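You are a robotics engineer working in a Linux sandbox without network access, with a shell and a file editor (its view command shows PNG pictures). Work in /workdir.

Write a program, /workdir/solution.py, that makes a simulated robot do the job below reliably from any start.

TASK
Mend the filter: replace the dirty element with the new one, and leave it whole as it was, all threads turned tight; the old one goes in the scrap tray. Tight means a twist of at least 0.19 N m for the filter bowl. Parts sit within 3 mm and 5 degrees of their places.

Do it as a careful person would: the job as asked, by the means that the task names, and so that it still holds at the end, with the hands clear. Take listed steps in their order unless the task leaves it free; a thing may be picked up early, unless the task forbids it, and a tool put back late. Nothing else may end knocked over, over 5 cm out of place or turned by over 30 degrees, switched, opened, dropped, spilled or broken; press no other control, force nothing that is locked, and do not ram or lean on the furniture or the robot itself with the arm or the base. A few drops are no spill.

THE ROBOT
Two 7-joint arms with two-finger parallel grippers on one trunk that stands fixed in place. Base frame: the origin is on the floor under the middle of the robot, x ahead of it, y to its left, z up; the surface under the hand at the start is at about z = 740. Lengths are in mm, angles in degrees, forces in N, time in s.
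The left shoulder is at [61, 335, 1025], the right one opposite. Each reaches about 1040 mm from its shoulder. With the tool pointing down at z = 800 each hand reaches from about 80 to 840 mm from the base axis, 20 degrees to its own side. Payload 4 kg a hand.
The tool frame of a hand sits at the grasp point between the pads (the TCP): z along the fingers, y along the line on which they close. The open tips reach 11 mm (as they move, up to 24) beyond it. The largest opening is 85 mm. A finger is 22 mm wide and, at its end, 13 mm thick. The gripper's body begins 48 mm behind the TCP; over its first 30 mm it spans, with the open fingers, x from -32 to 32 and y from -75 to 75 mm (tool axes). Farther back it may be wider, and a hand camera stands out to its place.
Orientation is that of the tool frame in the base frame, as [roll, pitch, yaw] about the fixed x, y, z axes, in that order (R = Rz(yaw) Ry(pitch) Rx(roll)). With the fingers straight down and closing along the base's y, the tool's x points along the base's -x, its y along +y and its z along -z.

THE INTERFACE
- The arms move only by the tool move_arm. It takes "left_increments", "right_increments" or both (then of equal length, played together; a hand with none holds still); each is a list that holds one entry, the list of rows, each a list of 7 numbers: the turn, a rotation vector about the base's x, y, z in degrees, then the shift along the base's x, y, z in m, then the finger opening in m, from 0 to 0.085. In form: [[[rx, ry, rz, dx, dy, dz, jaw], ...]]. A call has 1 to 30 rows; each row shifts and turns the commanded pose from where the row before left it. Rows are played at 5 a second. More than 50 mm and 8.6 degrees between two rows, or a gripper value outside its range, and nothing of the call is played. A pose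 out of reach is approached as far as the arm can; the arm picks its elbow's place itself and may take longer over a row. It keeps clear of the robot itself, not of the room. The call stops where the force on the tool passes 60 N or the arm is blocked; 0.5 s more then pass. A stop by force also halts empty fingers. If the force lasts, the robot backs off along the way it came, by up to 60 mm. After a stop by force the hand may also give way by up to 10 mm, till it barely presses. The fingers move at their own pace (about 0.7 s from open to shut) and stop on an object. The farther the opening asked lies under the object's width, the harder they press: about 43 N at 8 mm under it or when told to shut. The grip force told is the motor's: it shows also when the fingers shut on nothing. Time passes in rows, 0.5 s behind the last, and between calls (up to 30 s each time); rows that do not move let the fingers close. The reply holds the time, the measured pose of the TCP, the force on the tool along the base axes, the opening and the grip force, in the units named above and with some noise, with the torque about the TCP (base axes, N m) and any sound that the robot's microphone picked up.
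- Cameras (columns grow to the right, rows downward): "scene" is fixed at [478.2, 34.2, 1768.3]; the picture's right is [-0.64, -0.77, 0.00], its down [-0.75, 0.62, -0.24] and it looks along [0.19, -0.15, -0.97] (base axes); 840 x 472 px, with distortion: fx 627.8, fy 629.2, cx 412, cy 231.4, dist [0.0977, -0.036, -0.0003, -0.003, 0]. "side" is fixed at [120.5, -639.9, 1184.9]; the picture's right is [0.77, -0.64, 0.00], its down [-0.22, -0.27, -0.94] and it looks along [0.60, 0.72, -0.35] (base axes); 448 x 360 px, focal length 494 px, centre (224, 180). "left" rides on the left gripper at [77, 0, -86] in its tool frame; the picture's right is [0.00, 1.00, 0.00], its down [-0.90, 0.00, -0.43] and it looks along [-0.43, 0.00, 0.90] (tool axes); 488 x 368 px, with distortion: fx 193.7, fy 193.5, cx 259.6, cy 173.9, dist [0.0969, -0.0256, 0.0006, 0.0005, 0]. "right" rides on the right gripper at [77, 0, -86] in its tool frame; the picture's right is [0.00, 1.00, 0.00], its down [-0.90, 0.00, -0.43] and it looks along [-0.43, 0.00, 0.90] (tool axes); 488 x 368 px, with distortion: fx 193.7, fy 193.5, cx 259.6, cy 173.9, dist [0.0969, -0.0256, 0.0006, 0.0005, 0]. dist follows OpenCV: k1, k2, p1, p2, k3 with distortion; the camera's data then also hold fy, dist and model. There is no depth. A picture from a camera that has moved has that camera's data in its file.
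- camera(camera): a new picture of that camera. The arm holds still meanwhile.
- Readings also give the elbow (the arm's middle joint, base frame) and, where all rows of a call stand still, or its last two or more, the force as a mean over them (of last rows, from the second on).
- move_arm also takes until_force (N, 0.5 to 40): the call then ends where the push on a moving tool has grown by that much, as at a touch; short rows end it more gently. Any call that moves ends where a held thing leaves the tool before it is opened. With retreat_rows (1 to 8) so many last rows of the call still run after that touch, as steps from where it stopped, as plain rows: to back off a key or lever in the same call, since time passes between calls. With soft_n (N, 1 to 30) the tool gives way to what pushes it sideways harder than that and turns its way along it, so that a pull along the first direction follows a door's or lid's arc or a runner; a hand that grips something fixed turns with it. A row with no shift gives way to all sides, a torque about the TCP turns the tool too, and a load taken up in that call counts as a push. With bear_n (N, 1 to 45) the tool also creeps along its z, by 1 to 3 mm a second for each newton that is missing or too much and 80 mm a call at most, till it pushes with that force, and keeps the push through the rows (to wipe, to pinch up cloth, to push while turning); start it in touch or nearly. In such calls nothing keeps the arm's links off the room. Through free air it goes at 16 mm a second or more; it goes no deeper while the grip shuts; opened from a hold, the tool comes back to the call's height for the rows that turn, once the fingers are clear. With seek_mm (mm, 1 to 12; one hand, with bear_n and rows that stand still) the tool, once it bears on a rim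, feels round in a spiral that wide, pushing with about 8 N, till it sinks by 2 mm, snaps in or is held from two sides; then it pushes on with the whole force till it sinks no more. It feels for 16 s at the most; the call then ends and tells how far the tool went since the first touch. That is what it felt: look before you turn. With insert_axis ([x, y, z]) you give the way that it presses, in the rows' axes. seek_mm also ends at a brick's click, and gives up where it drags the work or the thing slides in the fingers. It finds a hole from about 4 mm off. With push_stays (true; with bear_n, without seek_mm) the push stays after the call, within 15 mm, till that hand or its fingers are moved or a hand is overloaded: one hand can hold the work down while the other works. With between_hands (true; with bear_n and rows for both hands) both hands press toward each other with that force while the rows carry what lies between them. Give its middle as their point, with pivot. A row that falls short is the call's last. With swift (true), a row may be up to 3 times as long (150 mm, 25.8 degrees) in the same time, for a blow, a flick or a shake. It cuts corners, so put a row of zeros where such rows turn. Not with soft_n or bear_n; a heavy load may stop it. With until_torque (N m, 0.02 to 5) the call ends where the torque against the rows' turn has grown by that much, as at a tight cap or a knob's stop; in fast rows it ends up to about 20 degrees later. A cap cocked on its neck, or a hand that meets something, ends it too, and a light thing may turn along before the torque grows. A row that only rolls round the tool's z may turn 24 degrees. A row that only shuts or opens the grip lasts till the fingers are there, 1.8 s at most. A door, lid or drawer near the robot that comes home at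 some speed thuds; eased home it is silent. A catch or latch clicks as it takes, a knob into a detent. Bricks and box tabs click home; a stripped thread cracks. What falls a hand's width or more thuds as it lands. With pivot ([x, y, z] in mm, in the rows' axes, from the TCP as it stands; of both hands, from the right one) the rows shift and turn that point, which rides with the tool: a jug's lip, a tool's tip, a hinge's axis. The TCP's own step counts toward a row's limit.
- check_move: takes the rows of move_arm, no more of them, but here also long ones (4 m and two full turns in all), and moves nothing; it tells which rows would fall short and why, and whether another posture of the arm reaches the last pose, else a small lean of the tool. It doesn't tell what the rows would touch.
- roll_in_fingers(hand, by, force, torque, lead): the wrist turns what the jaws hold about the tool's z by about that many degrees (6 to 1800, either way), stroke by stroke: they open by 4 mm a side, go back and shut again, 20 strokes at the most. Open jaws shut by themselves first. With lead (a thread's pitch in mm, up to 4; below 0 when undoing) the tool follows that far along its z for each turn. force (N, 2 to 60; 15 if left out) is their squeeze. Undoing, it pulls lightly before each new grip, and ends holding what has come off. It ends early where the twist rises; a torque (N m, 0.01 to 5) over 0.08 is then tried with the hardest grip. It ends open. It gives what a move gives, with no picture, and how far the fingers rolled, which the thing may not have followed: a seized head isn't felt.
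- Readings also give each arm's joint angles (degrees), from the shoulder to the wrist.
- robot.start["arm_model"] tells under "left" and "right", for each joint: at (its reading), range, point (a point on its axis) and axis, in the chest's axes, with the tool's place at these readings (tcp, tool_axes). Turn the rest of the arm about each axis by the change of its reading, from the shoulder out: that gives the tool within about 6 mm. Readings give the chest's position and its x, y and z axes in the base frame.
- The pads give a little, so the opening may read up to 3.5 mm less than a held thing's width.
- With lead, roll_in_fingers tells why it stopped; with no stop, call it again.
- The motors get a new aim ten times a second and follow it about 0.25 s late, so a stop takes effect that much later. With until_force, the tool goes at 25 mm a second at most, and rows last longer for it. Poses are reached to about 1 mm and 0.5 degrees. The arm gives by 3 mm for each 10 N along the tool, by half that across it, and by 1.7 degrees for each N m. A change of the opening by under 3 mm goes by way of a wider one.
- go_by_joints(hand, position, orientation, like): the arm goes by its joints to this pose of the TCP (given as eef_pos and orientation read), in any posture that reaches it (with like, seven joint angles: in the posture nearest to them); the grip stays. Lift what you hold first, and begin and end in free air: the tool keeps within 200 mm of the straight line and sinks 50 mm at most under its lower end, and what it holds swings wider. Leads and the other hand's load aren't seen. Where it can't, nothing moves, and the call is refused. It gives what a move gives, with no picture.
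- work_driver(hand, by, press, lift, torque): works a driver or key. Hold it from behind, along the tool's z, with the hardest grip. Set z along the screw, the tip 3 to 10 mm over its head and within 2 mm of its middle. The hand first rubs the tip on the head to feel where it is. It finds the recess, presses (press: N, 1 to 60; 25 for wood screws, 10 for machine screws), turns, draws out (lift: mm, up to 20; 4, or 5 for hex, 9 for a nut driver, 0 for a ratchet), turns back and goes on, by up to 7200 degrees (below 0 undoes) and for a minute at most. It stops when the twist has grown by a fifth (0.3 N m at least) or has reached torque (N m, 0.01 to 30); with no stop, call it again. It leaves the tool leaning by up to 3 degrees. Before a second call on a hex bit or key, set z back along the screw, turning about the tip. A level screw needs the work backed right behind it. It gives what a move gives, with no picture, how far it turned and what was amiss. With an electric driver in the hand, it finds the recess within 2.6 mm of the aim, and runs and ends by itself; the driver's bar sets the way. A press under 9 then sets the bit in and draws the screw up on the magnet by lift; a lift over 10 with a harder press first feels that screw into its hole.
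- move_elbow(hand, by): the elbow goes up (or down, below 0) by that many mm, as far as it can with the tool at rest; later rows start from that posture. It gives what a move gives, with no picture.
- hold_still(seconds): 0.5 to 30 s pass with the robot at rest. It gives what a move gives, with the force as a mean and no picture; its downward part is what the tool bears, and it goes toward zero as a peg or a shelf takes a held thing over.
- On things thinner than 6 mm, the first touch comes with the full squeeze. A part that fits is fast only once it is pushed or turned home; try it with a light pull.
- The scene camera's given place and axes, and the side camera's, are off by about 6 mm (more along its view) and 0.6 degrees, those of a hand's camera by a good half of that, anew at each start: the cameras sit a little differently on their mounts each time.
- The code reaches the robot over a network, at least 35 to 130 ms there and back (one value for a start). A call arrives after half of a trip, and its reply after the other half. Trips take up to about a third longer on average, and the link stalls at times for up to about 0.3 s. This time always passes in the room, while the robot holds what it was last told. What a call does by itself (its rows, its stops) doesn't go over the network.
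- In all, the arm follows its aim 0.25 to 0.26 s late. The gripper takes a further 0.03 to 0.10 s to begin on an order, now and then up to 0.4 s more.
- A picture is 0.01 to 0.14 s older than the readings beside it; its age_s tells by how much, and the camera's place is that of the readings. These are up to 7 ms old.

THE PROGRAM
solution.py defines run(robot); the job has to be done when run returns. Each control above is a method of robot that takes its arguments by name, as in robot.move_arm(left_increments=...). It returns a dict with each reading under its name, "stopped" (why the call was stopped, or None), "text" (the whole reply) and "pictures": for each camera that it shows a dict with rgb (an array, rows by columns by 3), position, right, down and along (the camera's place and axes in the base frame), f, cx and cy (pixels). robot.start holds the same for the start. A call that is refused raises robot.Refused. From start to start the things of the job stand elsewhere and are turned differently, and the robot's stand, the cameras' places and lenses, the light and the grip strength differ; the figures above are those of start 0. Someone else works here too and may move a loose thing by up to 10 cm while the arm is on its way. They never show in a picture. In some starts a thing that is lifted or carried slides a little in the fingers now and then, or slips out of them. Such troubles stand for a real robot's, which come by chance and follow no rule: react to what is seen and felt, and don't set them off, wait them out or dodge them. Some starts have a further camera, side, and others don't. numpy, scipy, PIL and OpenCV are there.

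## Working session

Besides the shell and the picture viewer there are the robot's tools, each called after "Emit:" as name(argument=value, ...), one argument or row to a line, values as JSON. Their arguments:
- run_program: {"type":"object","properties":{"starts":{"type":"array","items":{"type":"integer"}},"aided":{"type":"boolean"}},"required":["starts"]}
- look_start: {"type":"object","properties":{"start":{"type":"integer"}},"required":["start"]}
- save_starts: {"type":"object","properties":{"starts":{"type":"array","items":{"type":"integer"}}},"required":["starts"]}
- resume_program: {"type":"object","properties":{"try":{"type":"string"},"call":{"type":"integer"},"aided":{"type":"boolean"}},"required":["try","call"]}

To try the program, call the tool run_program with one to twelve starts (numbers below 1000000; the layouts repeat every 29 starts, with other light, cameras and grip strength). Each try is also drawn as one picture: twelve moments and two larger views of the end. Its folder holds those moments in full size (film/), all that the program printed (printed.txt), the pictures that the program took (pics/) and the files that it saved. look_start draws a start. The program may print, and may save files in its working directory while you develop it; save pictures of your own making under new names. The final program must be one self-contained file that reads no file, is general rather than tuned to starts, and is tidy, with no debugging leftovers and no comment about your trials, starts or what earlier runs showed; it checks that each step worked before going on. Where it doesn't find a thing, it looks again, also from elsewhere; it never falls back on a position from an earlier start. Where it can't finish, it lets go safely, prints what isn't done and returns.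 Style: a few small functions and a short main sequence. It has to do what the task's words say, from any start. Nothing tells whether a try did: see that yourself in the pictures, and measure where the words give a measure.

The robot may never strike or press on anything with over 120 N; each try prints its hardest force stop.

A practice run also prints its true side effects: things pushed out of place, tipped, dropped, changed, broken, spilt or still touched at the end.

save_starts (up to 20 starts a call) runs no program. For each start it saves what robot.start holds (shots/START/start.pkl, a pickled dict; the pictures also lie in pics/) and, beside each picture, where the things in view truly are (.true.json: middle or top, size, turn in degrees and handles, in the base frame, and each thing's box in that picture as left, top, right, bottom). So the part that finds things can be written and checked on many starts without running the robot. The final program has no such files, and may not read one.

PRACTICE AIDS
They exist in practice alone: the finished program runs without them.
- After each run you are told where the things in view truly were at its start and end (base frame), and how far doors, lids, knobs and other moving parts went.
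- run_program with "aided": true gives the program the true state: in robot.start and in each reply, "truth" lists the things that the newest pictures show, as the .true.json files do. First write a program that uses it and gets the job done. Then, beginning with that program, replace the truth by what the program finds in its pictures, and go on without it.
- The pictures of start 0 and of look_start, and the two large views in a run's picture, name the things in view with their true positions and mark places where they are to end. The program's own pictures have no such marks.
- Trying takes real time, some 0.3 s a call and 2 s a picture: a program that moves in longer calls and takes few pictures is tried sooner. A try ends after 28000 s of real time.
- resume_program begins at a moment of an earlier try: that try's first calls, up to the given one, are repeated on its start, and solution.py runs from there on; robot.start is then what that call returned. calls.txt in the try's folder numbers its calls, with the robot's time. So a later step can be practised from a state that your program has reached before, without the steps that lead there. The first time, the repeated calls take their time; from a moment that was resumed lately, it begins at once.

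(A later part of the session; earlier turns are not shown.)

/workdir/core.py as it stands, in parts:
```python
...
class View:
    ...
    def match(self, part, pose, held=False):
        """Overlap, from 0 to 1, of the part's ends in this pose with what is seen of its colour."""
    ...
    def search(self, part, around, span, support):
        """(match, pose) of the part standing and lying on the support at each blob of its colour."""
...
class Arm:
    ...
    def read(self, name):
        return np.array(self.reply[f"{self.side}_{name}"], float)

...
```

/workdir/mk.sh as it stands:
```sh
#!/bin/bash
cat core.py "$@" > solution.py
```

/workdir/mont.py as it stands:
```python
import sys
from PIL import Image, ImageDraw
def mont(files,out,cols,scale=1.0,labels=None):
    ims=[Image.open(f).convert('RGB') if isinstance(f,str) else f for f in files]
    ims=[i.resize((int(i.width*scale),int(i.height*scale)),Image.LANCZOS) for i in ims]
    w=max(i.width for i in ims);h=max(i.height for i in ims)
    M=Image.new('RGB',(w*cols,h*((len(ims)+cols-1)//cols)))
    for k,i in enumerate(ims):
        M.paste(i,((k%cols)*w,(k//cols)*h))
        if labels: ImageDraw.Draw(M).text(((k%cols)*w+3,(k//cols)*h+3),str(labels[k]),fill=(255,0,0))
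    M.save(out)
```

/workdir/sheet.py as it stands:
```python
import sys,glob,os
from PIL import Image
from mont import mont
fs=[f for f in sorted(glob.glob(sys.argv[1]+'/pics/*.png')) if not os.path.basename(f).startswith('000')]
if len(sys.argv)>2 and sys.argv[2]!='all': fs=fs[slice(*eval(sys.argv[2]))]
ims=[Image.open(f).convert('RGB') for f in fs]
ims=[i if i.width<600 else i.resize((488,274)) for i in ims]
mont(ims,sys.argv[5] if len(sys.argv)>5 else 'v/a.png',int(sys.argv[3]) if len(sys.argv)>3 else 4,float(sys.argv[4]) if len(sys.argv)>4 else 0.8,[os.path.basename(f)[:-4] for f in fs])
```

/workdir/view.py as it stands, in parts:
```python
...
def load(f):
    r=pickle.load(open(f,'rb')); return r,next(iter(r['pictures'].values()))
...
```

Emit:
run_program(
  starts=[212,213,214,215,216,217,218,219,220,221,222,223],
  aided=false,
)

```text
start 212: the program ran to its end; ended at 358 s after 200 calls; force stops 0; side effects: none; picture: runs/026_start212/film.png
truly, at the start (base frame, mm): new element middle [522.0, -220.0, 771.0], turned -151.0 degrees; filter bowl middle [585.0, -40.0, 824.0], turned -90.0 degrees; dirty element middle [585.0, -40.0, 811.0], turned -90.0 degrees; scrap tray top [595.0, 200.0, 744.0], turned -90.0 degrees; scrap tray middle [595.0, 200.0, 757.0], turned -90.0 degrees
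truly, at the end (base frame, mm): new element middle [585.0, -40.0, 811.0], turned -153.0 degrees; filter bowl middle [585.0, -40.0, 824.0], turned -59.0 degrees; dirty element middle [592.0, 209.0, 775.0], turned -83.0 degrees; scrap tray top [595.0, 200.0, 744.0], turned -90.0 degrees; blue vee block middle [465.0, -660.0, 755.0], turned -84.0 degrees; scrap tray middle [595.0, 200.0, 757.0], turned -90.0 degrees; blue vee block middle [540.0, -660.0, 755.0], turned -94.0 degrees; blue vee block middle [465.0, -760.0, 755.0], turned -99.0 degrees; blue vee block middle [540.0, -760.0, 755.0], turned -78.0 degrees

start 213: the program ran to its end; ended at 371 s after 202 calls; force stops 0; side effects: none; picture: runs/026_start213/film.png
truly, at the start (base frame, mm): new element middle [430.0, -280.0, 771.0], turned -153.0 degrees; filter bowl middle [535.0, -40.0, 824.0], turned -90.0 degrees; dirty element middle [535.0, -40.0, 811.0], turned -90.0 degrees; scrap tray top [545.0, 200.0, 744.0], turned -90.0 degrees; scrap tray middle [545.0, 200.0, 757.0], turned -90.0 degrees; leaflet middle [803.0, 83.0, 873.0], turned -97.0 degrees
truly, at the end (base frame, mm): new element middle [535.0, -40.0, 811.0], turned -147.0 degrees; filter bowl middle [535.0, -40.0, 824.0], turned -46.0 degrees; dirty element middle [549.0, 205.0, 775.0], turned -96.0 degrees; scrap tray top [545.0, 200.0, 744.0], turned -90.0 degrees; blue vee block middle [415.0, -660.0, 755.0], turned -84.0 degrees; scrap tray middle [545.0, 200.0, 757.0], turned -90.0 degrees; blue vee block middle [490.0, -660.0, 755.0], turned -94.0 degrees; blue vee block middle [415.0, -760.0, 755.0], turned -99.0 degrees; blue vee block middle [490.0, -760.0, 755.0], turned -78.0 degrees

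start 214: the program ran to its end; ended at 371 s after 202 calls; force stops 0; side effects: none; picture: runs/026_start214/film.png
truly, at the start (base frame, mm): new element middle [422.0, -52.0, 771.0], turned -158.0 degrees; filter bowl middle [585.0, 10.0, 824.0], turned -90.0 degrees; dirty element middle [585.0, 10.0, 811.0], turned -90.0 degrees; scrap tray top [595.0, 250.0, 744.0], turned -90.0 degrees; scrap tray middle [595.0, 250.0, 757.0], turned -90.0 degrees
truly, at the end (base frame, mm): new element middle [585.0, 10.0, 811.0], turned -158.0 degrees; filter bowl middle [585.0, 10.0, 824.0], turned -49.0 degrees; dirty element middle [597.0, 249.0, 775.0], turned -109.0 degrees; scrap tray top [595.0, 250.0, 744.0], turned -90.0 degrees; blue vee block middle [465.0, -610.0, 755.0], turned -84.0 degrees; blue vee block middle [540.0, -610.0, 755.0], turned -94.0 degrees; scrap tray middle [595.0, 250.0, 757.0], turned -90.0 degrees; blue vee block middle [465.0, -710.0, 755.0], turned -99.0 degrees; blue vee block middle [540.0, -710.0, 755.0], turned -78.0 degrees

start 215: the program ran to its end; ended at 458 s after 243 calls; force stops 0; side effects: none; picture: runs/026_start215/film.png
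truly, at the start (base frame, mm): new element middle [589.0, -170.0, 771.0], turned 90.0 degrees; filter bowl middle [685.0, -40.0, 824.0], turned -90.0 degrees; dirty element middle [685.0, -40.0, 811.0], turned -90.0 degrees; scrap tray top [695.0, 200.0, 744.0], turned -90.0 degrees; scrap tray middle [695.0, 200.0, 757.0], turned -90.0 degrees
truly, at the end (base frame, mm): new element middle [685.0, -40.0, 811.0], turned 145.0 degrees; filter bowl middle [685.0, -40.0, 824.0], turned -45.0 degrees; dirty element middle [683.0, 217.0, 775.0], turned -85.0 degrees; scrap tray top [695.0, 200.0, 744.0], turned -90.0 degrees; blue vee block middle [565.0, -660.0, 755.0], turned -84.0 degrees; scrap tray middle [695.0, 200.0, 757.0], turned -90.0 degrees; blue vee block middle [640.0, -660.0, 755.0], turned -94.0 degrees; blue vee block middle [565.0, -760.0, 755.0], turned -99.0 degrees; blue vee block middle [640.0, -760.0, 755.0], turned -78.0 degrees

start 216: the program ran to its end; ended at 379 s after 198 calls; force stops 0; side effects: none; picture: runs/026_start216/film.png
truly, at the start (base frame, mm): new element middle [506.0, -200.0, 771.0], turned -137.0 degrees; filter bowl middle [635.0, -40.0, 824.0], turned -90.0 degrees; dirty element middle [635.0, -40.0, 811.0], turned -90.0 degrees; scrap tray top [645.0, 200.0, 744.0], turned -90.0 degrees; scrap tray middle [645.0, 200.0, 757.0], turned -90.0 degrees
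truly, at the end (base frame, mm): new element middle [635.0, -40.0, 811.0], turned -135.0 degrees; filter bowl middle [635.0, -40.0, 824.0], turned -39.0 degrees; dirty element middle [647.0, 201.0, 775.0], turned -93.0 degrees; scrap tray top [645.0, 200.0, 744.0], turned -90.0 degrees; blue vee block middle [515.0, -660.0, 755.0], turned -84.0 degrees; scrap tray middle [645.0, 200.0, 757.0], turned -90.0 degrees; blue vee block middle [590.0, -660.0, 755.0], turned -94.0 degrees; blue vee block middle [515.0, -760.0, 755.0], turned -99.0 degrees; blue vee block middle [590.0, -760.0, 755.0], turned -78.0 degrees

start 217: the program ran to its end; ended at 576 s after 299 calls; force stops 0; side effects: none; picture: runs/026_start217/film.png
truly, at the start (base frame, mm): new element middle [654.0, 87.0, 771.0], turned -14.0 degrees; filter bowl middle [685.0, 10.0, 824.0], turned -90.0 degrees; dirty element middle [685.0, 10.0, 811.0], turned -90.0 degrees; scrap tray top [695.0, 250.0, 744.0], turned -90.0 degrees; scrap tray middle [695.0, 250.0, 757.0], turned -90.0 degrees
truly, at the end (base frame, mm): new element middle [685.0, 10.0, 811.0], turned 29.0 degrees; filter bowl middle [685.0, 10.0, 824.0], turned -52.0 degrees; dirty element middle [693.0, 254.0, 775.0], turned -85.0 degrees; scrap tray top [695.0, 250.0, 744.0], turned -90.0 degrees; blue vee block middle [565.0, -610.0, 755.0], turned -84.0 degrees; blue vee block middle [565.0, -710.0, 755.0], turned -99.0 degrees; blue vee block middle [640.0, -610.0, 755.0], turned -94.0 degrees; scrap tray middle [695.0, 250.0, 757.0], turned -90.0 degrees; blue vee block middle [640.0, -710.0, 755.0], turned -78.0 degrees

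start 218: the program ran to its end; ended at 422 s after 216 calls; force stops 0; side effects: none; picture: runs/026_start218/film.png
truly, at the start (base frame, mm): new element middle [721.0, -127.0, 771.0], turned 25.0 degrees; filter bowl middle [635.0, 10.0, 824.0], turned -90.0 degrees; dirty element middle [635.0, 10.0, 811.0], turned -90.0 degrees; scrap tray top [645.0, 250.0, 744.0], turned -90.0 degrees; scrap tray middle [645.0, 250.0, 757.0], turned -90.0 degrees
truly, at the end (base frame, mm): new element middle [635.0, 10.0, 811.0], turned 25.0 degrees; filter bowl middle [635.0, 10.0, 824.0], turned -41.0 degrees; dirty element middle [650.0, 257.0, 775.0], turned -83.0 degrees; scrap tray top [645.0, 250.0, 744.0], turned -90.0 degrees; blue vee block middle [515.0, -610.0, 755.0], turned -84.0 degrees; blue vee block middle [590.0, -610.0, 755.0], turned -94.0 degrees; scrap tray middle [645.0, 250.0, 757.0], turned -90.0 degrees; blue vee block middle [515.0, -710.0, 755.0], turned -99.0 degrees; blue vee block middle [590.0, -710.0, 755.0], turned -78.0 degrees

start 219: the program ran to its end; ended at 413 s after 216 calls; force stops 0; side effects: none; picture: runs/026_start219/film.png
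truly, at the start (base frame, mm): new element middle [733.0, -169.0, 771.0], turned -83.0 degrees; filter bowl middle [685.0, 10.0, 824.0], turned -90.0 degrees; dirty element middle [685.0, 10.0, 811.0], turned -90.0 degrees; scrap tray top [695.0, 250.0, 744.0], turned -90.0 degrees; scrap tray middle [695.0, 250.0, 757.0], turned -90.0 degrees
truly, at the end (base frame, mm): new element middle [685.0, 10.0, 811.0], turned -95.0 degrees; filter bowl middle [685.0, 10.0, 824.0], turned -52.0 degrees; dirty element middle [692.0, 250.0, 775.0], turned -89.0 degrees; scrap tray top [695.0, 250.0, 744.0], turned -90.0 degrees; blue vee block middle [565.0, -610.0, 755.0], turned -84.0 degrees; blue vee block middle [640.0, -610.0, 755.0], turned -94.0 degrees; blue vee block middle [565.0, -710.0, 755.0], turned -99.0 degrees; scrap tray middle [695.0, 250.0, 757.0], turned -90.0 degrees; blue vee block middle [640.0, -710.0, 755.0], turned -78.0 degrees

start 220: the program ran to its end; ended at 373 s after 203 calls; force stops 0; side effects: none; picture: runs/026_start220/film.png
truly, at the start (base frame, mm): new element middle [419.0, 43.0, 771.0], turned 29.0 degrees; filter bowl middle [535.0, -40.0, 824.0], turned -90.0 degrees; dirty element middle [535.0, -40.0, 811.0], turned -90.0 degrees; scrap tray top [545.0, 200.0, 744.0], turned -90.0 degrees; scrap tray middle [545.0, 200.0, 757.0], turned -90.0 degrees
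truly, at the end (base frame, mm): new element middle [535.0, -40.0, 811.0], turned 30.0 degrees; filter bowl middle [535.0, -40.0, 824.0], turned -46.0 degrees; dirty element middle [545.0, 202.0, 775.0], turned -96.0 degrees; scrap tray top [545.0, 200.0, 744.0], turned -90.0 degrees; blue vee block middle [415.0, -660.0, 755.0], turned -84.0 degrees; scrap tray middle [545.0, 200.0, 757.0], turned -90.0 degrees; blue vee block middle [490.0, -660.0, 755.0], turned -94.0 degrees; blue vee block middle [490.0, -760.0, 755.0], turned -78.0 degrees

start 221: the program ran to its end; ended at 397 s after 208 calls; force stops 0; side effects: none; picture: runs/026_start221/film.png
truly, at the start (base frame, mm): new element middle [548.0, -293.0, 771.0], turned 88.0 degrees; filter bowl middle [635.0, 10.0, 824.0], turned -90.0 degrees; dirty element middle [635.0, 10.0, 811.0], turned -90.0 degrees; scrap tray top [645.0, 250.0, 744.0], turned -90.0 degrees; scrap tray middle [645.0, 250.0, 757.0], turned -90.0 degrees
truly, at the end (base frame, mm): new element middle [635.0, 10.0, 811.0], turned 84.0 degrees; filter bowl middle [635.0, 10.0, 824.0], turned -50.0 degrees; dirty element middle [651.0, 238.0, 775.0], turned -85.0 degrees; blue vee block middle [515.0, -610.0, 755.0], turned -84.0 degrees; blue vee block middle [590.0, -610.0, 755.0], turned -94.0 degrees; scrap tray middle [645.0, 250.0, 757.0], turned -90.0 degrees; blue vee block middle [515.0, -710.0, 755.0], turned -99.0 degrees; blue vee block middle [590.0, -710.0, 755.0], turned -78.0 degrees

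start 222: the program ran to its end; ended at 378 s after 212 calls; force stops 0; side effects: none; picture: runs/026_start222/film.png
truly, at the start (base frame, mm): new element middle [442.0, 9.0, 771.0], turned 28.0 degrees; filter bowl middle [535.0, -40.0, 824.0], turned -90.0 degrees; dirty element middle [535.0, -40.0, 811.0], turned -90.0 degrees; scrap tray top [545.0, 200.0, 744.0], turned -90.0 degrees; scrap tray middle [545.0, 200.0, 757.0], turned -90.0 degrees; leaflet middle [837.0, -43.0, 873.0], turned -87.0 degrees
truly, at the end (base frame, mm): new element middle [535.0, -40.0, 811.0], turned 31.0 degrees; filter bowl middle [535.0, -40.0, 824.0], turned -44.0 degrees; dirty element middle [539.0, 204.0, 775.0], turned -96.0 degrees; scrap tray top [545.0, 200.0, 744.0], turned -90.0 degrees; blue vee block middle [415.0, -660.0, 755.0], turned -84.0 degrees; scrap tray middle [545.0, 200.0, 757.0], turned -90.0 degrees; blue vee block middle [490.0, -660.0, 755.0], turned -94.0 degrees; blue vee block middle [415.0, -760.0, 755.0], turned -99.0 degrees; blue vee block middle [490.0, -760.0, 755.0], turned -78.0 degrees

start 223: the program ran to its end; ended at 404 s after 219 calls; force stops 0; side effects: none; picture: runs/026_start223/film.png
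truly, at the start (base frame, mm): new element middle [516.0, -224.0, 771.0], turned -24.0 degrees; filter bowl middle [635.0, -40.0, 824.0], turned -90.0 degrees; dirty element middle [635.0, -40.0, 811.0], turned -90.0 degrees; scrap tray top [645.0, 200.0, 744.0], turned -90.0 degrees; scrap tray middle [645.0, 200.0, 757.0], turned -90.0 degrees
truly, at the end (base frame, mm): new element middle [635.0, -40.0, 811.0], turned -25.0 degrees; filter bowl middle [635.0, -40.0, 824.0], turned -175.0 degrees; dirty element middle [652.0, 199.0, 775.0], turned -85.0 degrees; scrap tray top [645.0, 200.0, 744.0], turned -90.0 degrees; blue vee block middle [515.0, -660.0, 755.0], turned -84.0 degrees; scrap tray middle [645.0, 200.0, 757.0], turned -90.0 degrees; blue vee block middle [590.0, -660.0, 755.0], turned -94.0 degrees; blue vee block middle [515.0, -760.0, 755.0], turned -99.0 degrees; blue vee block middle [590.0, -760.0, 755.0], turned -78.0 degrees
```

```bash
cd /workdir && for d in runs/026_*; do echo "$d printed $(wc -c < $d/printed.txt): $(ls $d/pics | grep png | grep -v ^000 | sed 's/[0-9]*_//; s/.png//' | cut -c1 | tr -d '\n')"; done; python3 sheet.py runs/026_start215 "(3,40)" 6 0.55 v/a.png; python3 sheet.py runs/026_start217 "(3,50)" 7 0.5 v/b.png
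```

```text
runs/026_start212 printed 0: slrrrrllllrrrrrrrr
runs/026_start213 printed 0: slrrrrllllllllrrrr
runs/026_start214 printed 0: srlllllllllllllllll
runs/026_start215 printed 0: slrrrrllllrrrllllrrrrrrrr
runs/026_start216 printed 0: slrrrrllllllllrrrrrrr
runs/026_start217 printed 0: srllllllllllllllllllllllllllllsrrrrrrrrrrrr
runs/026_start218 printed 0: srllllllllrrrrrrrrrrr
runs/026_start219 printed 0: srllllllllrrrrrrrrrrr
runs/026_start220 printed 0: slrrrrllllllllrrrr
runs/026_start221 printed 0: srlllllllllrrrrrrrr
runs/026_start222 printed 0: slrrrrlllllllllllll
runs/026_start223 printed 0: slrrrrrrllllrrrrrrrrr
```

View /workdir/v/a.png

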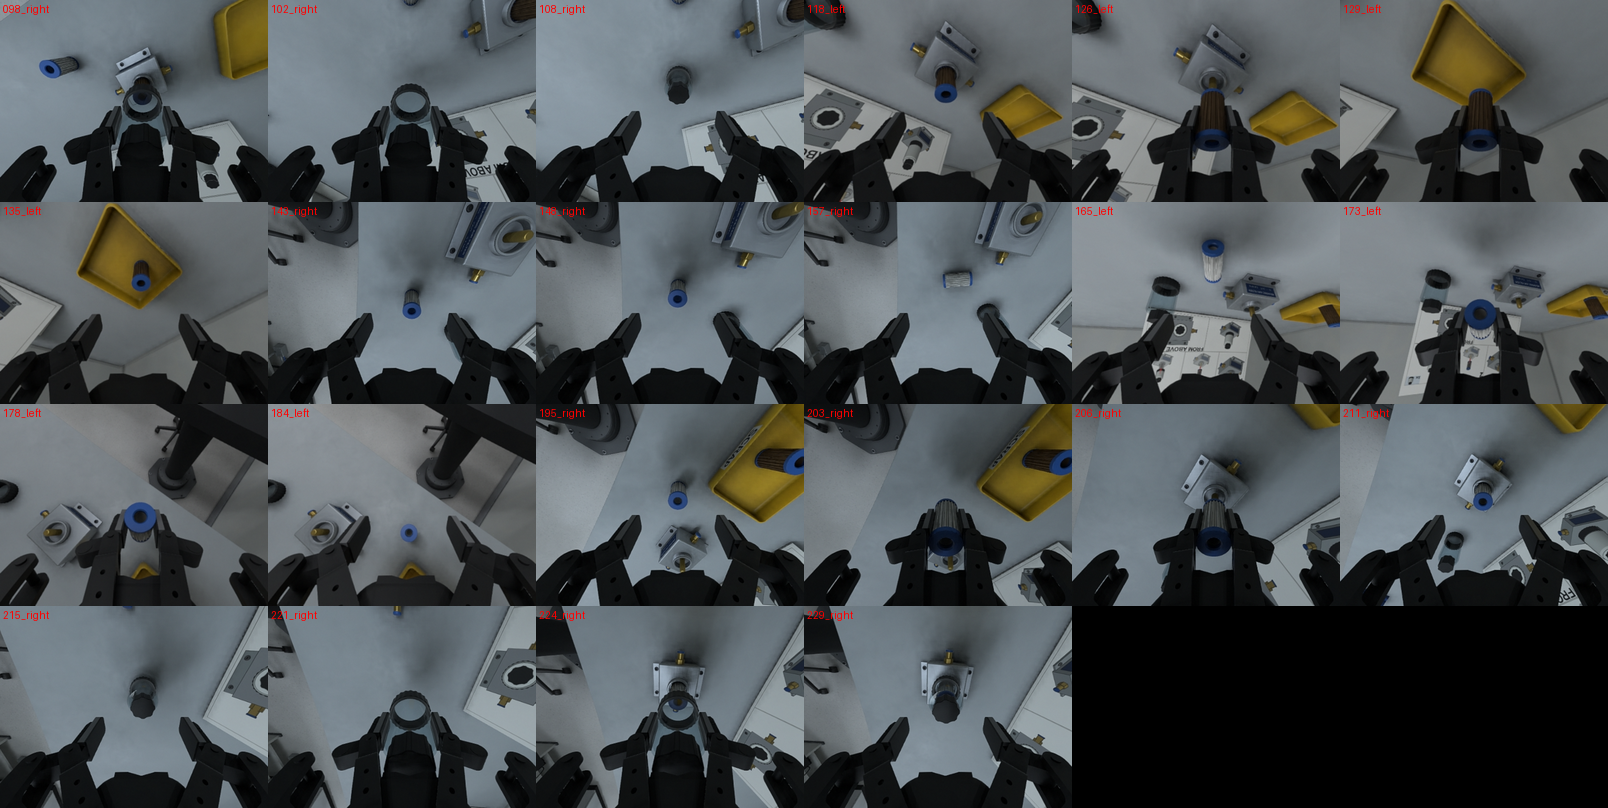

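View /workdir/v/b.png

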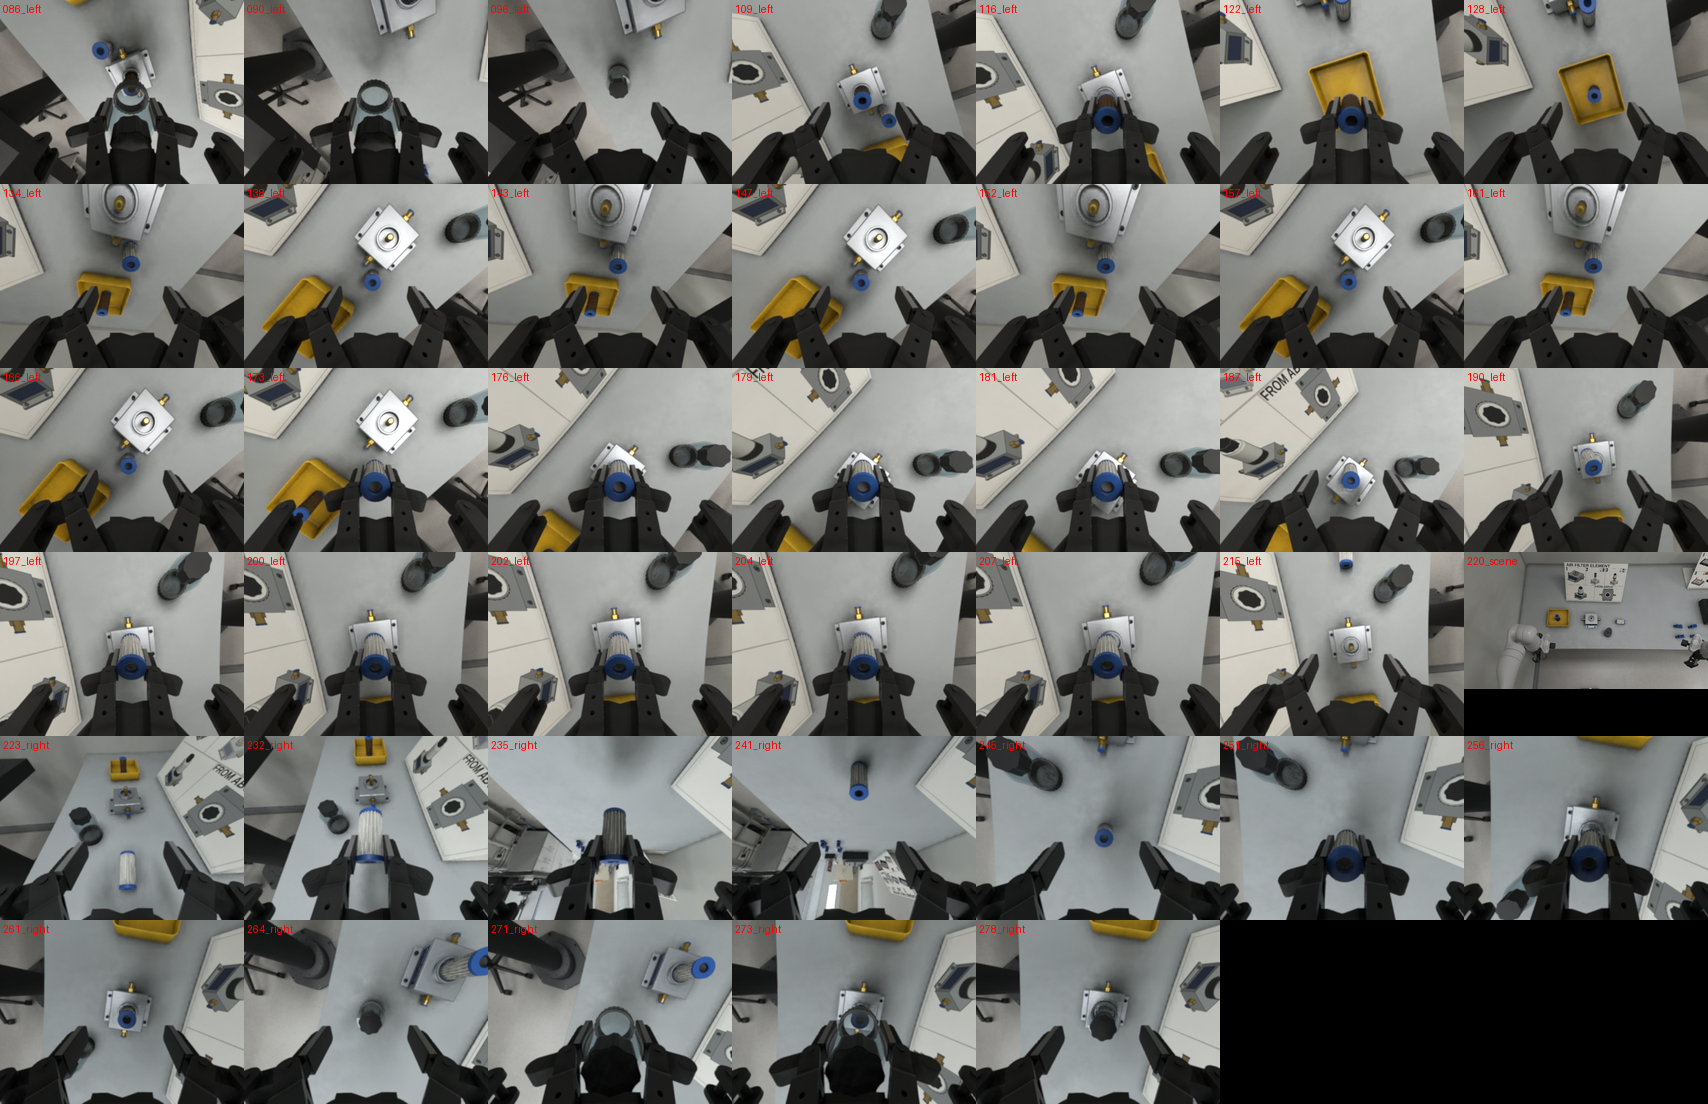

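```bash
cd /workdir && ./mk.sh dbg.py && python3 sheet.py runs/026_start217 "(17,31)" 5 0.75 v/a.png
```

```text
(no output)
```

Emit:
run_program(
  starts=[217,215],
  aided=true,
)

```text
start 217: the program ran to its end; ended at 272 s after 141 calls; force stops 0; side effects: none; picture: runs/027_start217/film.png
truly, at the start (base frame, mm): new element middle [654.0, 87.0, 771.0], turned -14.0 degrees; filter bowl middle [685.0, 10.0, 824.0], turned -90.0 degrees; dirty element middle [685.0, 10.0, 811.0], turned -90.0 degrees; scrap tray top [695.0, 250.0, 744.0], turned -90.0 degrees; scrap tray middle [695.0, 250.0, 757.0], turned -90.0 degrees
truly, at the end (base frame, mm): new element middle [654.0, 87.0, 771.0], turned -14.0 degrees; filter bowl middle [586.0, -108.0, 783.0], turned -42.0 degrees; dirty element middle [693.0, 256.0, 775.0], turned -85.0 degrees; scrap tray top [695.0, 250.0, 744.0], turned -90.0 degrees; blue vee block middle [565.0, -610.0, 755.0], turned -84.0 degrees; blue vee block middle [640.0, -610.0, 755.0], turned -94.0 degrees; blue vee block middle [565.0, -710.0, 755.0], turned -99.0 degrees; scrap tray middle [695.0, 250.0, 757.0], turned -90.0 degrees; blue vee block middle [640.0, -710.0, 755.0], turned -78.0 degrees
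#137 new element is not found; Not done: seat new element, put bowl on (the new element is not found at rest)
calls 141 pics 18 t 271.7 el 352 j2 9 cpu 40

start 215: the program ran to its end; ended at 379 s after 202 calls; force stops 0; side effects: none; picture: runs/027_start215/film.png
truly, at the start (base frame, mm): new element middle [589.0, -170.0, 771.0], turned 90.0 degrees; filter bowl middle [685.0, -40.0, 824.0], turned -90.0 degrees; dirty element middle [685.0, -40.0, 811.0], turned -90.0 degrees; scrap tray top [695.0, 200.0, 744.0], turned -90.0 degrees; scrap tray middle [695.0, 200.0, 757.0], turned -90.0 degrees
truly, at the end (base frame, mm): new element middle [685.0, -40.0, 811.0], turned 82.0 degrees; filter bowl middle [685.0, -40.0, 824.0], turned -41.0 degrees; dirty element middle [683.0, 217.0, 775.0], turned -86.0 degrees; scrap tray top [695.0, 200.0, 744.0], turned -90.0 degrees; blue vee block middle [565.0, -660.0, 755.0], turned -84.0 degrees; blue vee block middle [640.0, -660.0, 755.0], turned -94.0 degrees; scrap tray middle [695.0, 200.0, 757.0], turned -90.0 degrees; blue vee block middle [565.0, -760.0, 755.0], turned -99.0 degrees; blue vee block middle [640.0, -760.0, 755.0], turned -78.0 degrees
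calls 202 pics 19 t 378.7 el 349 j2 8 cpu 33
```

View /workdir/v/a.png

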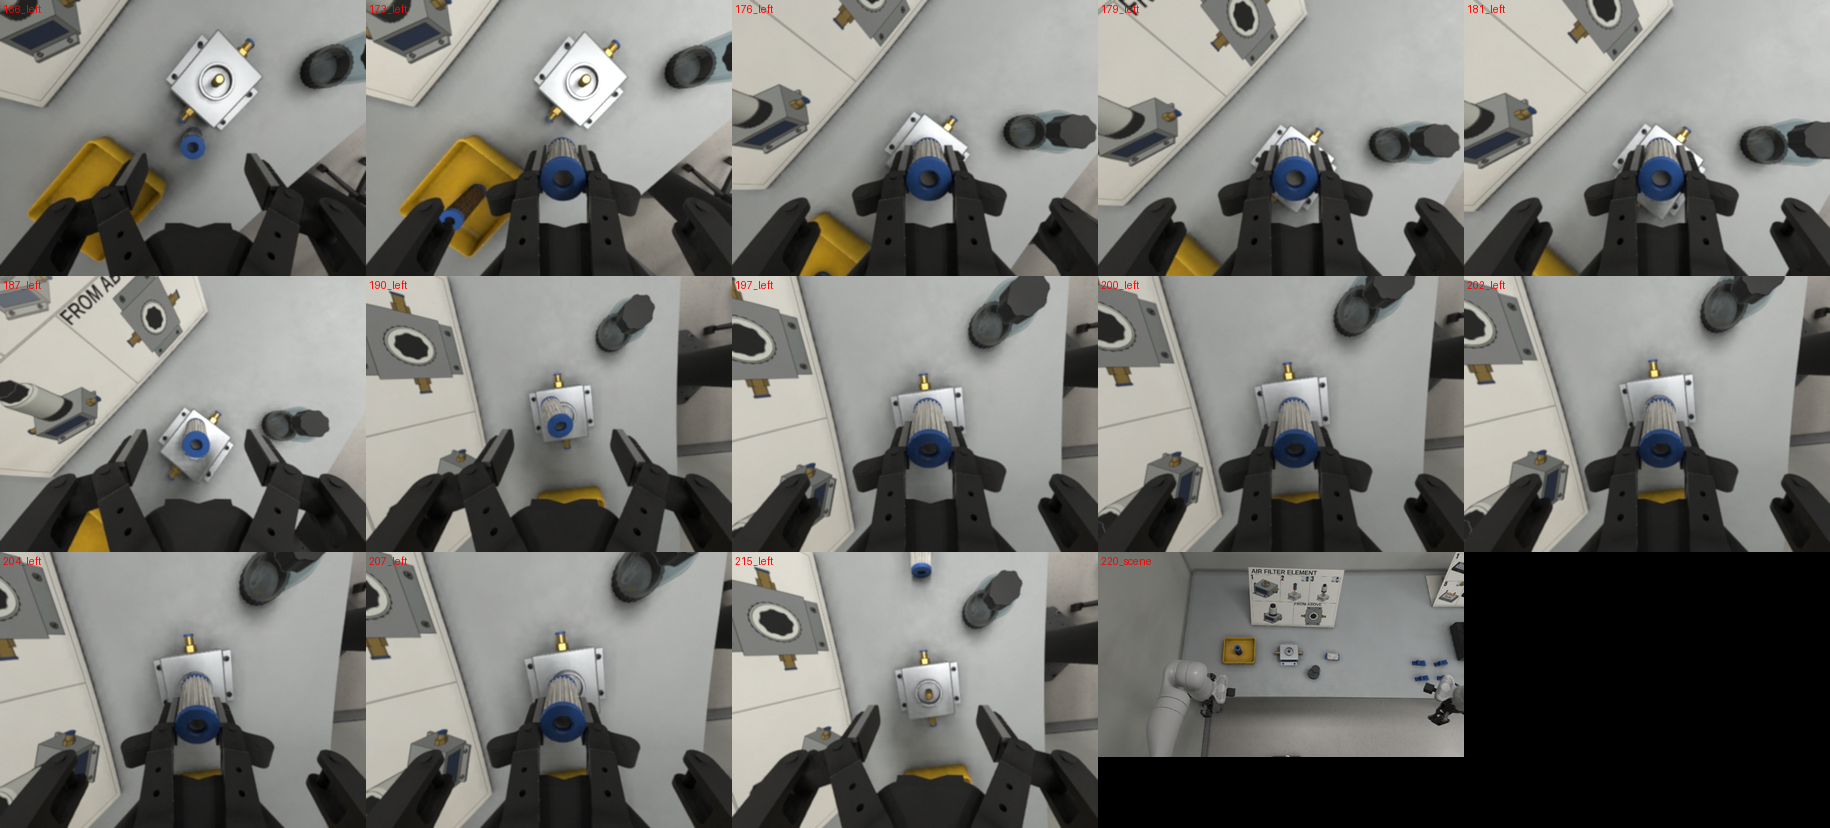

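```bash
cd /workdir && grep -n ">\|!!" runs/027_start217/log.txt | cut -c1-230 | tail -52
```

```text
14:  > spot  new element  420 -> [655.5 90.5 740.0 t0 h0]  s=0.83 TRUE [654.  87. 771.] t0 err [1.5 3.5 0. ] cpu 0.9
15:  > survey -> None  cpu 2.8
16:  > plan bowl on_filter  -> (1.57 right [-12.2 0.0 45.4 t165 h0] <687 14 827 y-81 l-15> on_filter )  cpu 0.6
19:  > plan bowl on_filter  -> (1.50 left [-12.2 0.0 45.4 t165 h0] <687 14 827 y68 l-15> on_filter )  cpu 0.8
40:  > find_axis -> None  cpu 2.0
75:  > unscrew -> None  cpu 0.1
78:  > watch bowl ->  [685.4 11.0 863.2 t1 h-103] depth 41.5 TRUE t0 err [0.3 0.1 4.7] cpu 0.8
81:  > watch bowl ->  [586.0 -105.2 858.2 t0 h-3] depth 41.0 TRUE t1 err [0.4 0.8 4.7] cpu 0.6
82:  > spot  new element  130 -> None  s=0.04 TRUE [654.  87. 771.] t0 cpu 0.9
88:  > spot  bowl  170 -> [587.2 -105.5 740.0 t0 h0]  s=0.73 TRUE [ 586. -108.  783.] t0 err [1.2 2.5 0.5] cpu 2.1
89:  > put bowl in_the_open  -> [587.2 -105.5 740.0 t0 h0]  cpu 4.5
90:  > plan dirty element in_tray  -> (3.60 left [-10.9 0.0 40.6 t165 h0] <685 10 822 y67 l-15> in_tray )  cpu 1.1
102:  > spot  dirty element  170 -> [683.4 6.6 788.7 t0 h0]  s=0.74 TRUE [685.  10. 811.] t0 err [-1.6 -3.4  8.7] cpu 1.4
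103:  > plan dirty element in_tray  -> (1.50 left [-10.9 0.0 40.6 t165 h0] <683 7 831 y67 l-15> in_tray )  cpu 0.8
104:  > approach dirty element in_tray -> (1.50 left [-10.9 0.0 40.6 t165 h0] <683 7 831 y67 l-15> in_tray )  cpu 3.4
109:  > pick dirty element (1.50 left [-10.9 0.0 40.6 t165 h0] <683 7 831 y67 l-15> in_tray ) -> None  cpu 0.0
112:  > watch dirty element ->  [684.8 7.8 823.6 t1 h-119] depth 43.5 TRUE t0 err [-0.4 -2.6  7.6] cpu 0.3
117:  > watch dirty element ->  [691.4 253.3 825.1 t0 h-124] depth 43.5 TRUE t1 err [-0.7 -1.8  7.1] cpu 0.4
123:  > spot  dirty element  170 -> [692.0 255.3 740.0 t0 h0]  s=0.76 TRUE [693. 256. 775.] t0 err [-1.  -0.7 -4. ] cpu 0.5
124:  > put dirty element in_tray  -> [692.0 255.3 740.0 t0 h0]  cpu 1.2
125:  > plan new element on_filter  -> (2.21 left [10.9 0.0 40.6 t165 h180] <655 91 782 y103 l15> on_filter )  cpu 1.0
131:  > spot  new element  170 -> [653.6 84.2 740.0 t0 h0]  s=0.87 TRUE [654.  87. 771.] t0 err [-0.4 -2.8  0. ] cpu 1.0
132:  > plan new element on_filter  -> (7.59 left [-10.9 0.0 40.6 t165 h0] <654 84 782 y132 l-15> on_filter )  cpu 0.9
133:  > plan new element on_filter  -> (7.59 left [-10.9 0.0 40.6 t165 h0] <654 84 782 y132 l-15> on_filter )  cpu 2.0
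138:  > spot  new element  170 -> [654.1 85.9 740.0 t0 h0]  s=0.82 TRUE [654.  87. 771.] t0 err [ 0.1 -1.1  0. ] cpu 0.8
139:  > plan new element on_filter  -> (6.30 left [10.9 0.0 40.6 t165 h180] <654 86 782 y102 l15> on_filter )  cpu 0.7
140:  > plan new element on_filter  -> (6.30 left [10.9 0.0 40.6 t165 h180] <654 86 782 y102 l15> on_filter )  cpu 1.4
145:  > spot  new element  170 -> [653.6 84.6 740.0 t0 h0]  s=0.87 TRUE [654.  87. 771.] t0 err [-0.4 -2.4  0. ] cpu 0.9
146:  > plan new element on_filter  -> (7.31 left [-10.9 0.0 40.6 t165 h0] <654 85 782 y132 l-15> on_filter )  cpu 0.7
147:  > plan new element on_filter  -> (7.31 left [-10.9 0.0 40.6 t165 h0] <654 85 782 y132 l-15> on_filter )  cpu 1.6
152:  > spot  new element  170 -> [653.7 86.2 740.0 t0 h0]  s=0.81 TRUE [654.  87. 771.] t0 err [-0.3 -0.8  0. ] cpu 0.8
153:  > plan new element on_filter  -> (5.93 left [10.9 0.0 40.6 t165 h180] <654 86 782 y102 l15> on_filter )  cpu 0.6
154:  > plan new element on_filter  -> (5.93 left [10.9 0.0 40.6 t165 h180] <654 86 782 y102 l15> on_filter )  cpu 1.5
159:  > spot  new element  170 -> [653.6 84.2 740.0 t0 h0]  s=0.87 TRUE [654.  87. 771.] t0 err [-0.4 -2.8  0. ] cpu 0.9
160:  > plan new element on_filter  -> (7.59 left [-10.9 0.0 40.6 t165 h0] <654 84 782 y132 l-15> on_filter )  cpu 0.8
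161:  > plan new element on_filter  -> (7.59 left [-10.9 0.0 40.6 t165 h0] <654 84 782 y132 l-15> on_filter )  cpu 1.4
166:  > spot  new element  170 -> [653.7 86.2 740.0 t0 h0]  s=0.82 TRUE [654.  87. 771.] t0 err [-0.3 -0.8  0. ] cpu 0.5
167:  > plan new element on_filter  -> (5.88 left [10.9 0.0 40.6 t165 h180] <654 86 782 y102 l15> on_filter )  cpu 0.7
168:  > plan new element on_filter  -> (5.88 left [10.9 0.0 40.6 t165 h180] <654 86 782 y102 l15> on_filter )  cpu 1.1
173:  > spot  new element  170 -> [653.9 84.1 740.0 t0 h0]  s=0.87 TRUE [654.  87. 771.] t0 err [-0.1 -2.9  0. ] cpu 0.9
174:  > plan new element on_filter  -> (7.87 left [-10.9 0.0 40.6 t165 h0] <654 84 782 y132 l-15> on_filter )  cpu 0.9
175:  > plan new element on_filter  -> (7.87 left [-10.9 0.0 40.6 t165 h0] <654 84 782 y132 l-15> on_filter )  cpu 1.6
180:  > spot  new element  170 -> [653.4 86.0 740.0 t0 h0]  s=0.82 TRUE [654.  87. 771.] t0 err [-0.6 -1.   0. ] cpu 0.9
181:  > plan new element on_filter  -> (5.92 left [10.9 0.0 40.6 t165 h180] <653 86 782 y102 l15> on_filter )  cpu 0.8
182:!! TROUBLE approach the new element is not found at rest
```

```bash
cd /workdir && ls runs/021_start87 | head -8; ls runs/*/snap_* | wc -l; cat view.py; cat > ws.py <<'E'
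import glob,re,sys,collections
import numpy as np
rows=[]
for f in sorted(sum((glob.glob(p+'/log.txt') for p in sys.argv[1:]),[])):
    lean=None; n=0
    L=open(f).read().split('\n')
    for l in L:
        m=re.search(r'> pick (bowl|new|dirty).*? t(\d+) h.*? l(-?\d+)>',l)
        if m: lean=(int(m.group(3)),int(m.group(2)))
        if '> unscrew' in l: lean=(0,180)
        m=re.search(r'> watch (bowl|new|dirty).*? t(\d+) h.*depth (\S+) TRUE t(\d+) err \[(.*?)\]',l)
        if m and lean: rows.append((f[5:-8],m.group(1),lean,int(m.group(2)),int(m.group(4)),float(m.group(3)),np.array(m.group(5).split(),float)))
G=collections.defaultdict(list)
for r in rows:
    k=('bowl' if r[1]=='bowl' else 'elem', r[2][0] if abs(180-r[2][1]-abs(r[2][0]))<4 else 'lying')
    G[k].append(r)
for k in sorted(G,key=str):
    g=G[k]; dt=np.array([abs(r[3]-r[4]) for r in g]); e=np.array([r[6] for r in g]); xy=np.hypot(e[:,0],e[:,1])
    print(k,len(g),'dtilt p50/p90/max',np.percentile(dt,[50,90,100]).round(0),'xy',np.percentile(xy,[50,90,100]).round(1),'z',np.percentile(e[:,2],[0,10,50,90,100]).round(1), 'true tilt',np.percentile([r[4] for r in g],[50,90,100]))
E
python3 ws.py 'runs/01[6-9]*' 'runs/02*'
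```

```text
calls.txt
film.png
log.txt
printed.txt
snap_01_scene_x.pkl
snap_02_left_x.pkl
snap_03_right_x.pkl
snap_04_right_x.pkl
2545
import sys,glob,pickle,os
from mont import *
def load(f):
    r=pickle.load(open(f,'rb')); return r,next(iter(r['pictures'].values()))
if __name__=='__main__':
    fs=sorted(glob.glob(sys.argv[1]+'/snap_*.pkl'))
    if len(sys.argv)>2: fs=[f for f in fs if int(os.path.basename(f)[5:7]) in eval(sys.argv[2])]
    ims=[Image.fromarray(load(f)[1]['rgb']) for f in fs]
    ims=[i.crop((130,70,390,350)) if i.width==488 else i.crop((100,80,360,360)) for i in ims]
    mont(ims,'v/a.png',4,1.8,[os.path.basename(f)[5:-4] for f in fs])
('bowl', 'lying') 26 dtilt p50/p90/max [ 1. 21. 26.] xy [ 1.3 14.7 15.3] z [-11.2  -4.6   0.3   2.4  13.9] true tilt [58. 91. 92.]
('bowl', -15) 8 dtilt p50/p90/max [0. 1. 1.] xy [1.  1.1 1.2] z [-0.4 -0.1  1.2  7.6  7.8] true tilt [0. 1. 1.]
('bowl', -45) 2 dtilt p50/p90/max [0. 0. 0.] xy [0.9 0.9 0.9] z [1.6 1.6 1.6 1.7 1.7] true tilt [45.5 81.9 91. ]
('bowl', 0) 204 dtilt p50/p90/max [ 1.  1. 32.] xy [ 0.7  1.7 17. ] z [-17.4   0.8   3.    5.1   6.7] true tilt [ 0.  1. 93.]
('elem', 'lying') 52 dtilt p50/p90/max [  1. 153. 179.] xy [1.2 3.6 6.7] z [-5.8  0.3  1.8  4.   7. ] true tilt [ 90.  161.3 180. ]
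('elem', -15) 17 dtilt p50/p90/max [0. 1. 1.] xy [0.8 1.4 2.6] z [1.7 1.9 3.2 7.5 7.6] true tilt [0. 1. 1.]
('elem', 0) 223 dtilt p50/p90/max [  1. 178. 180.] xy [ 0.8  2.2 11.1] z [-14.2   0.    1.6   3.1   5.5] true tilt [  0. 179. 180.]
('elem', 15) 11 dtilt p50/p90/max [1. 1. 1.] xy [0.8 1.2 1.4] z [0.4 0.4 1.5 2.  2. ] true tilt [0. 1. 1.]
```

```bash
cd /workdir && cat runs/026_start217/pics/173_left.json; echo; cat > rp.py <<'E'
import json,pickle,glob,sys
import numpy as np
from PIL import Image
import core
from core import *
r=pickle.load(open('runs/027_start217/snap_15_left_x.pkl','rb')); p=r['pictures']['left']; st=r['state']
print({k:v for k,v in p.items() if k!='rgb'}, st['shift'], st['seat'])
ax=Rotation.from_euler('xyz',st['reply']['left_orientation'],degrees=True).as_matrix(); tcp=np.array(st['reply']['left_eef_pos'])
C=np.array([p[k] for k in('right','down','along')]).T
M=ax.T@C; off=ax.T@(np.array(p['position'])-tcp); print(M.round(3),off)
E
python3 rp.py
```

```text
{"position": [687.0, 47.4, 971.2], "right": [-0.7425, -0.6699, 0.0027], "down": [-0.6582, 0.7303, 0.1827], "along": [-0.1243, 0.1339, -0.9831], "f": 193.7, "cx": 259.6, "cy": 173.9, "fy": 193.5, "dist": [0.0969, -0.0256, 0.0006, 0.0005, 0], "model": "radial", "age_s": 0.042}
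{'position': array([673.4,  -8.6, 924.8]), 'right': array([-0.9771, -0.2125,  0.0031]), 'down': array([-0.1593,  0.7418,  0.6514]), 'along': array([-0.1407,  0.636 , -0.7587]), 'f': 193.7, 'cx': 259.6, 'cy': 173.9, 'fy': 193.5, 'dist': array([ 0.0969, -0.0256,  0.0006,  0.0005,  0.    ]), 'model': 'radial', 'age_s': 0.042} [  6.50958354  -0.48275502 -13.58192075] [684.88015646   9.60495741 780.        ]
[[ 0.    -0.903 -0.43 ]
 [ 1.     0.    -0.   ]
 [ 0.    -0.43   0.903]] [ 77.09584068   0.31978244 -86.54062103]
```

```bash
cd /workdir && cat > cs.py <<'E'
import pickle,glob,re,sys,os
import numpy as np
rows=[]
for d in sorted(glob.glob('runs/01[6-9]*')+glob.glob('runs/02[0-47]*')):
    if not os.path.exists(d+'/log.txt'): continue
    sh={}
    for side in('left','right'):
        fs=sorted(glob.glob(d+f'/snap_*_{side}_x.pkl'))
        if fs: sh[side]=pickle.load(open(fs[-1],'rb'))['state']['shift']
    side=None; err={'left':[],'right':[]}; errb={'left':[],'right':[]}
    for l in open(d+'/log.txt'):
        m=re.match(r'#\d+ pic \d+ (\w+)',l)
        if m: side=m.group(1)
        m=re.search(r'> watch (new|dirty|bowl).*TRUE t(\d+) err \[(.*?)\]',l)
        if m and int(m.group(2)) in (0,1,2,178,179,180): (errb if m.group(1)=='bowl' else err)[side].append(float(m.group(3).split()[2]))
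    for s in sh:
        if err[s] and np.any(sh[s]):
            al=sh[s]@[-0.43,0,0.9]; dn=sh[s]@[-0.9,0,-0.43]
            rows.append((d[5:],s,al,dn,sh[s][1],np.median(err[s]),np.median(errb[s]) if errb[s] else np.nan))
a=np.array([r[2:] for r in rows])
print(len(a),'mean',np.nanmean(a,0).round(1),'sd',np.nanstd(a,0).round(1))
print('slope elem err vs along',np.polyfit(a[:,0],a[:,3],1),np.corrcoef(a[:,0],a[:,3])[0,1])
for r in sorted(rows,key=lambda r:r[2])[:8]+sorted(rows,key=lambda r:r[2])[-5:]: print(r[:2],np.round(r[2:],1))
E
python3 cs.py
```

```text
88 mean [-2.4  0.   0.4  2.   2.7] sd [5.1 2.3 2.  1.5 1.6]
slope elem err vs along [-0.09496498  1.80359163] -0.33124504449759234
('027_start217', 'left') [-15.   -0.   -0.5   7.4   4.7]
('020_start22', 'right') [-14.9  -1.9   0.4   4.8   6.1]
('022_start9', 'right') [-11.3  -1.1  -2.4   3.4   4.4]
('024_start16', 'left') [-11.3  -0.4  -0.4   2.1   1.6]
('024_start9', 'right') [-11.1  -1.2  -2.4   3.4   4.5]
('019_start16', 'left') [-10.7  -0.4  -0.5   1.8   0.8]
('020_start21', 'right') [-10.7  -0.4   0.9   2.2   3.2]
('018_start9', 'right') [-10.   -0.5  -2.2   2.1   3.8]
('020_start28', 'left') [ 4.5  2.3 -2.5  1.2  nan]
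('021_start96', 'left') [ 4.6 -3.   0.7  1.6  nan]
('018_start8', 'right') [ 4.7  4.  -1.9  2.4  4.3]
('021_start98', 'left') [ 8.2  0.3 -3.5  1.4  nan]
('018_start15', 'right') [10.6  3.3  1.6  2.   2.5]
```

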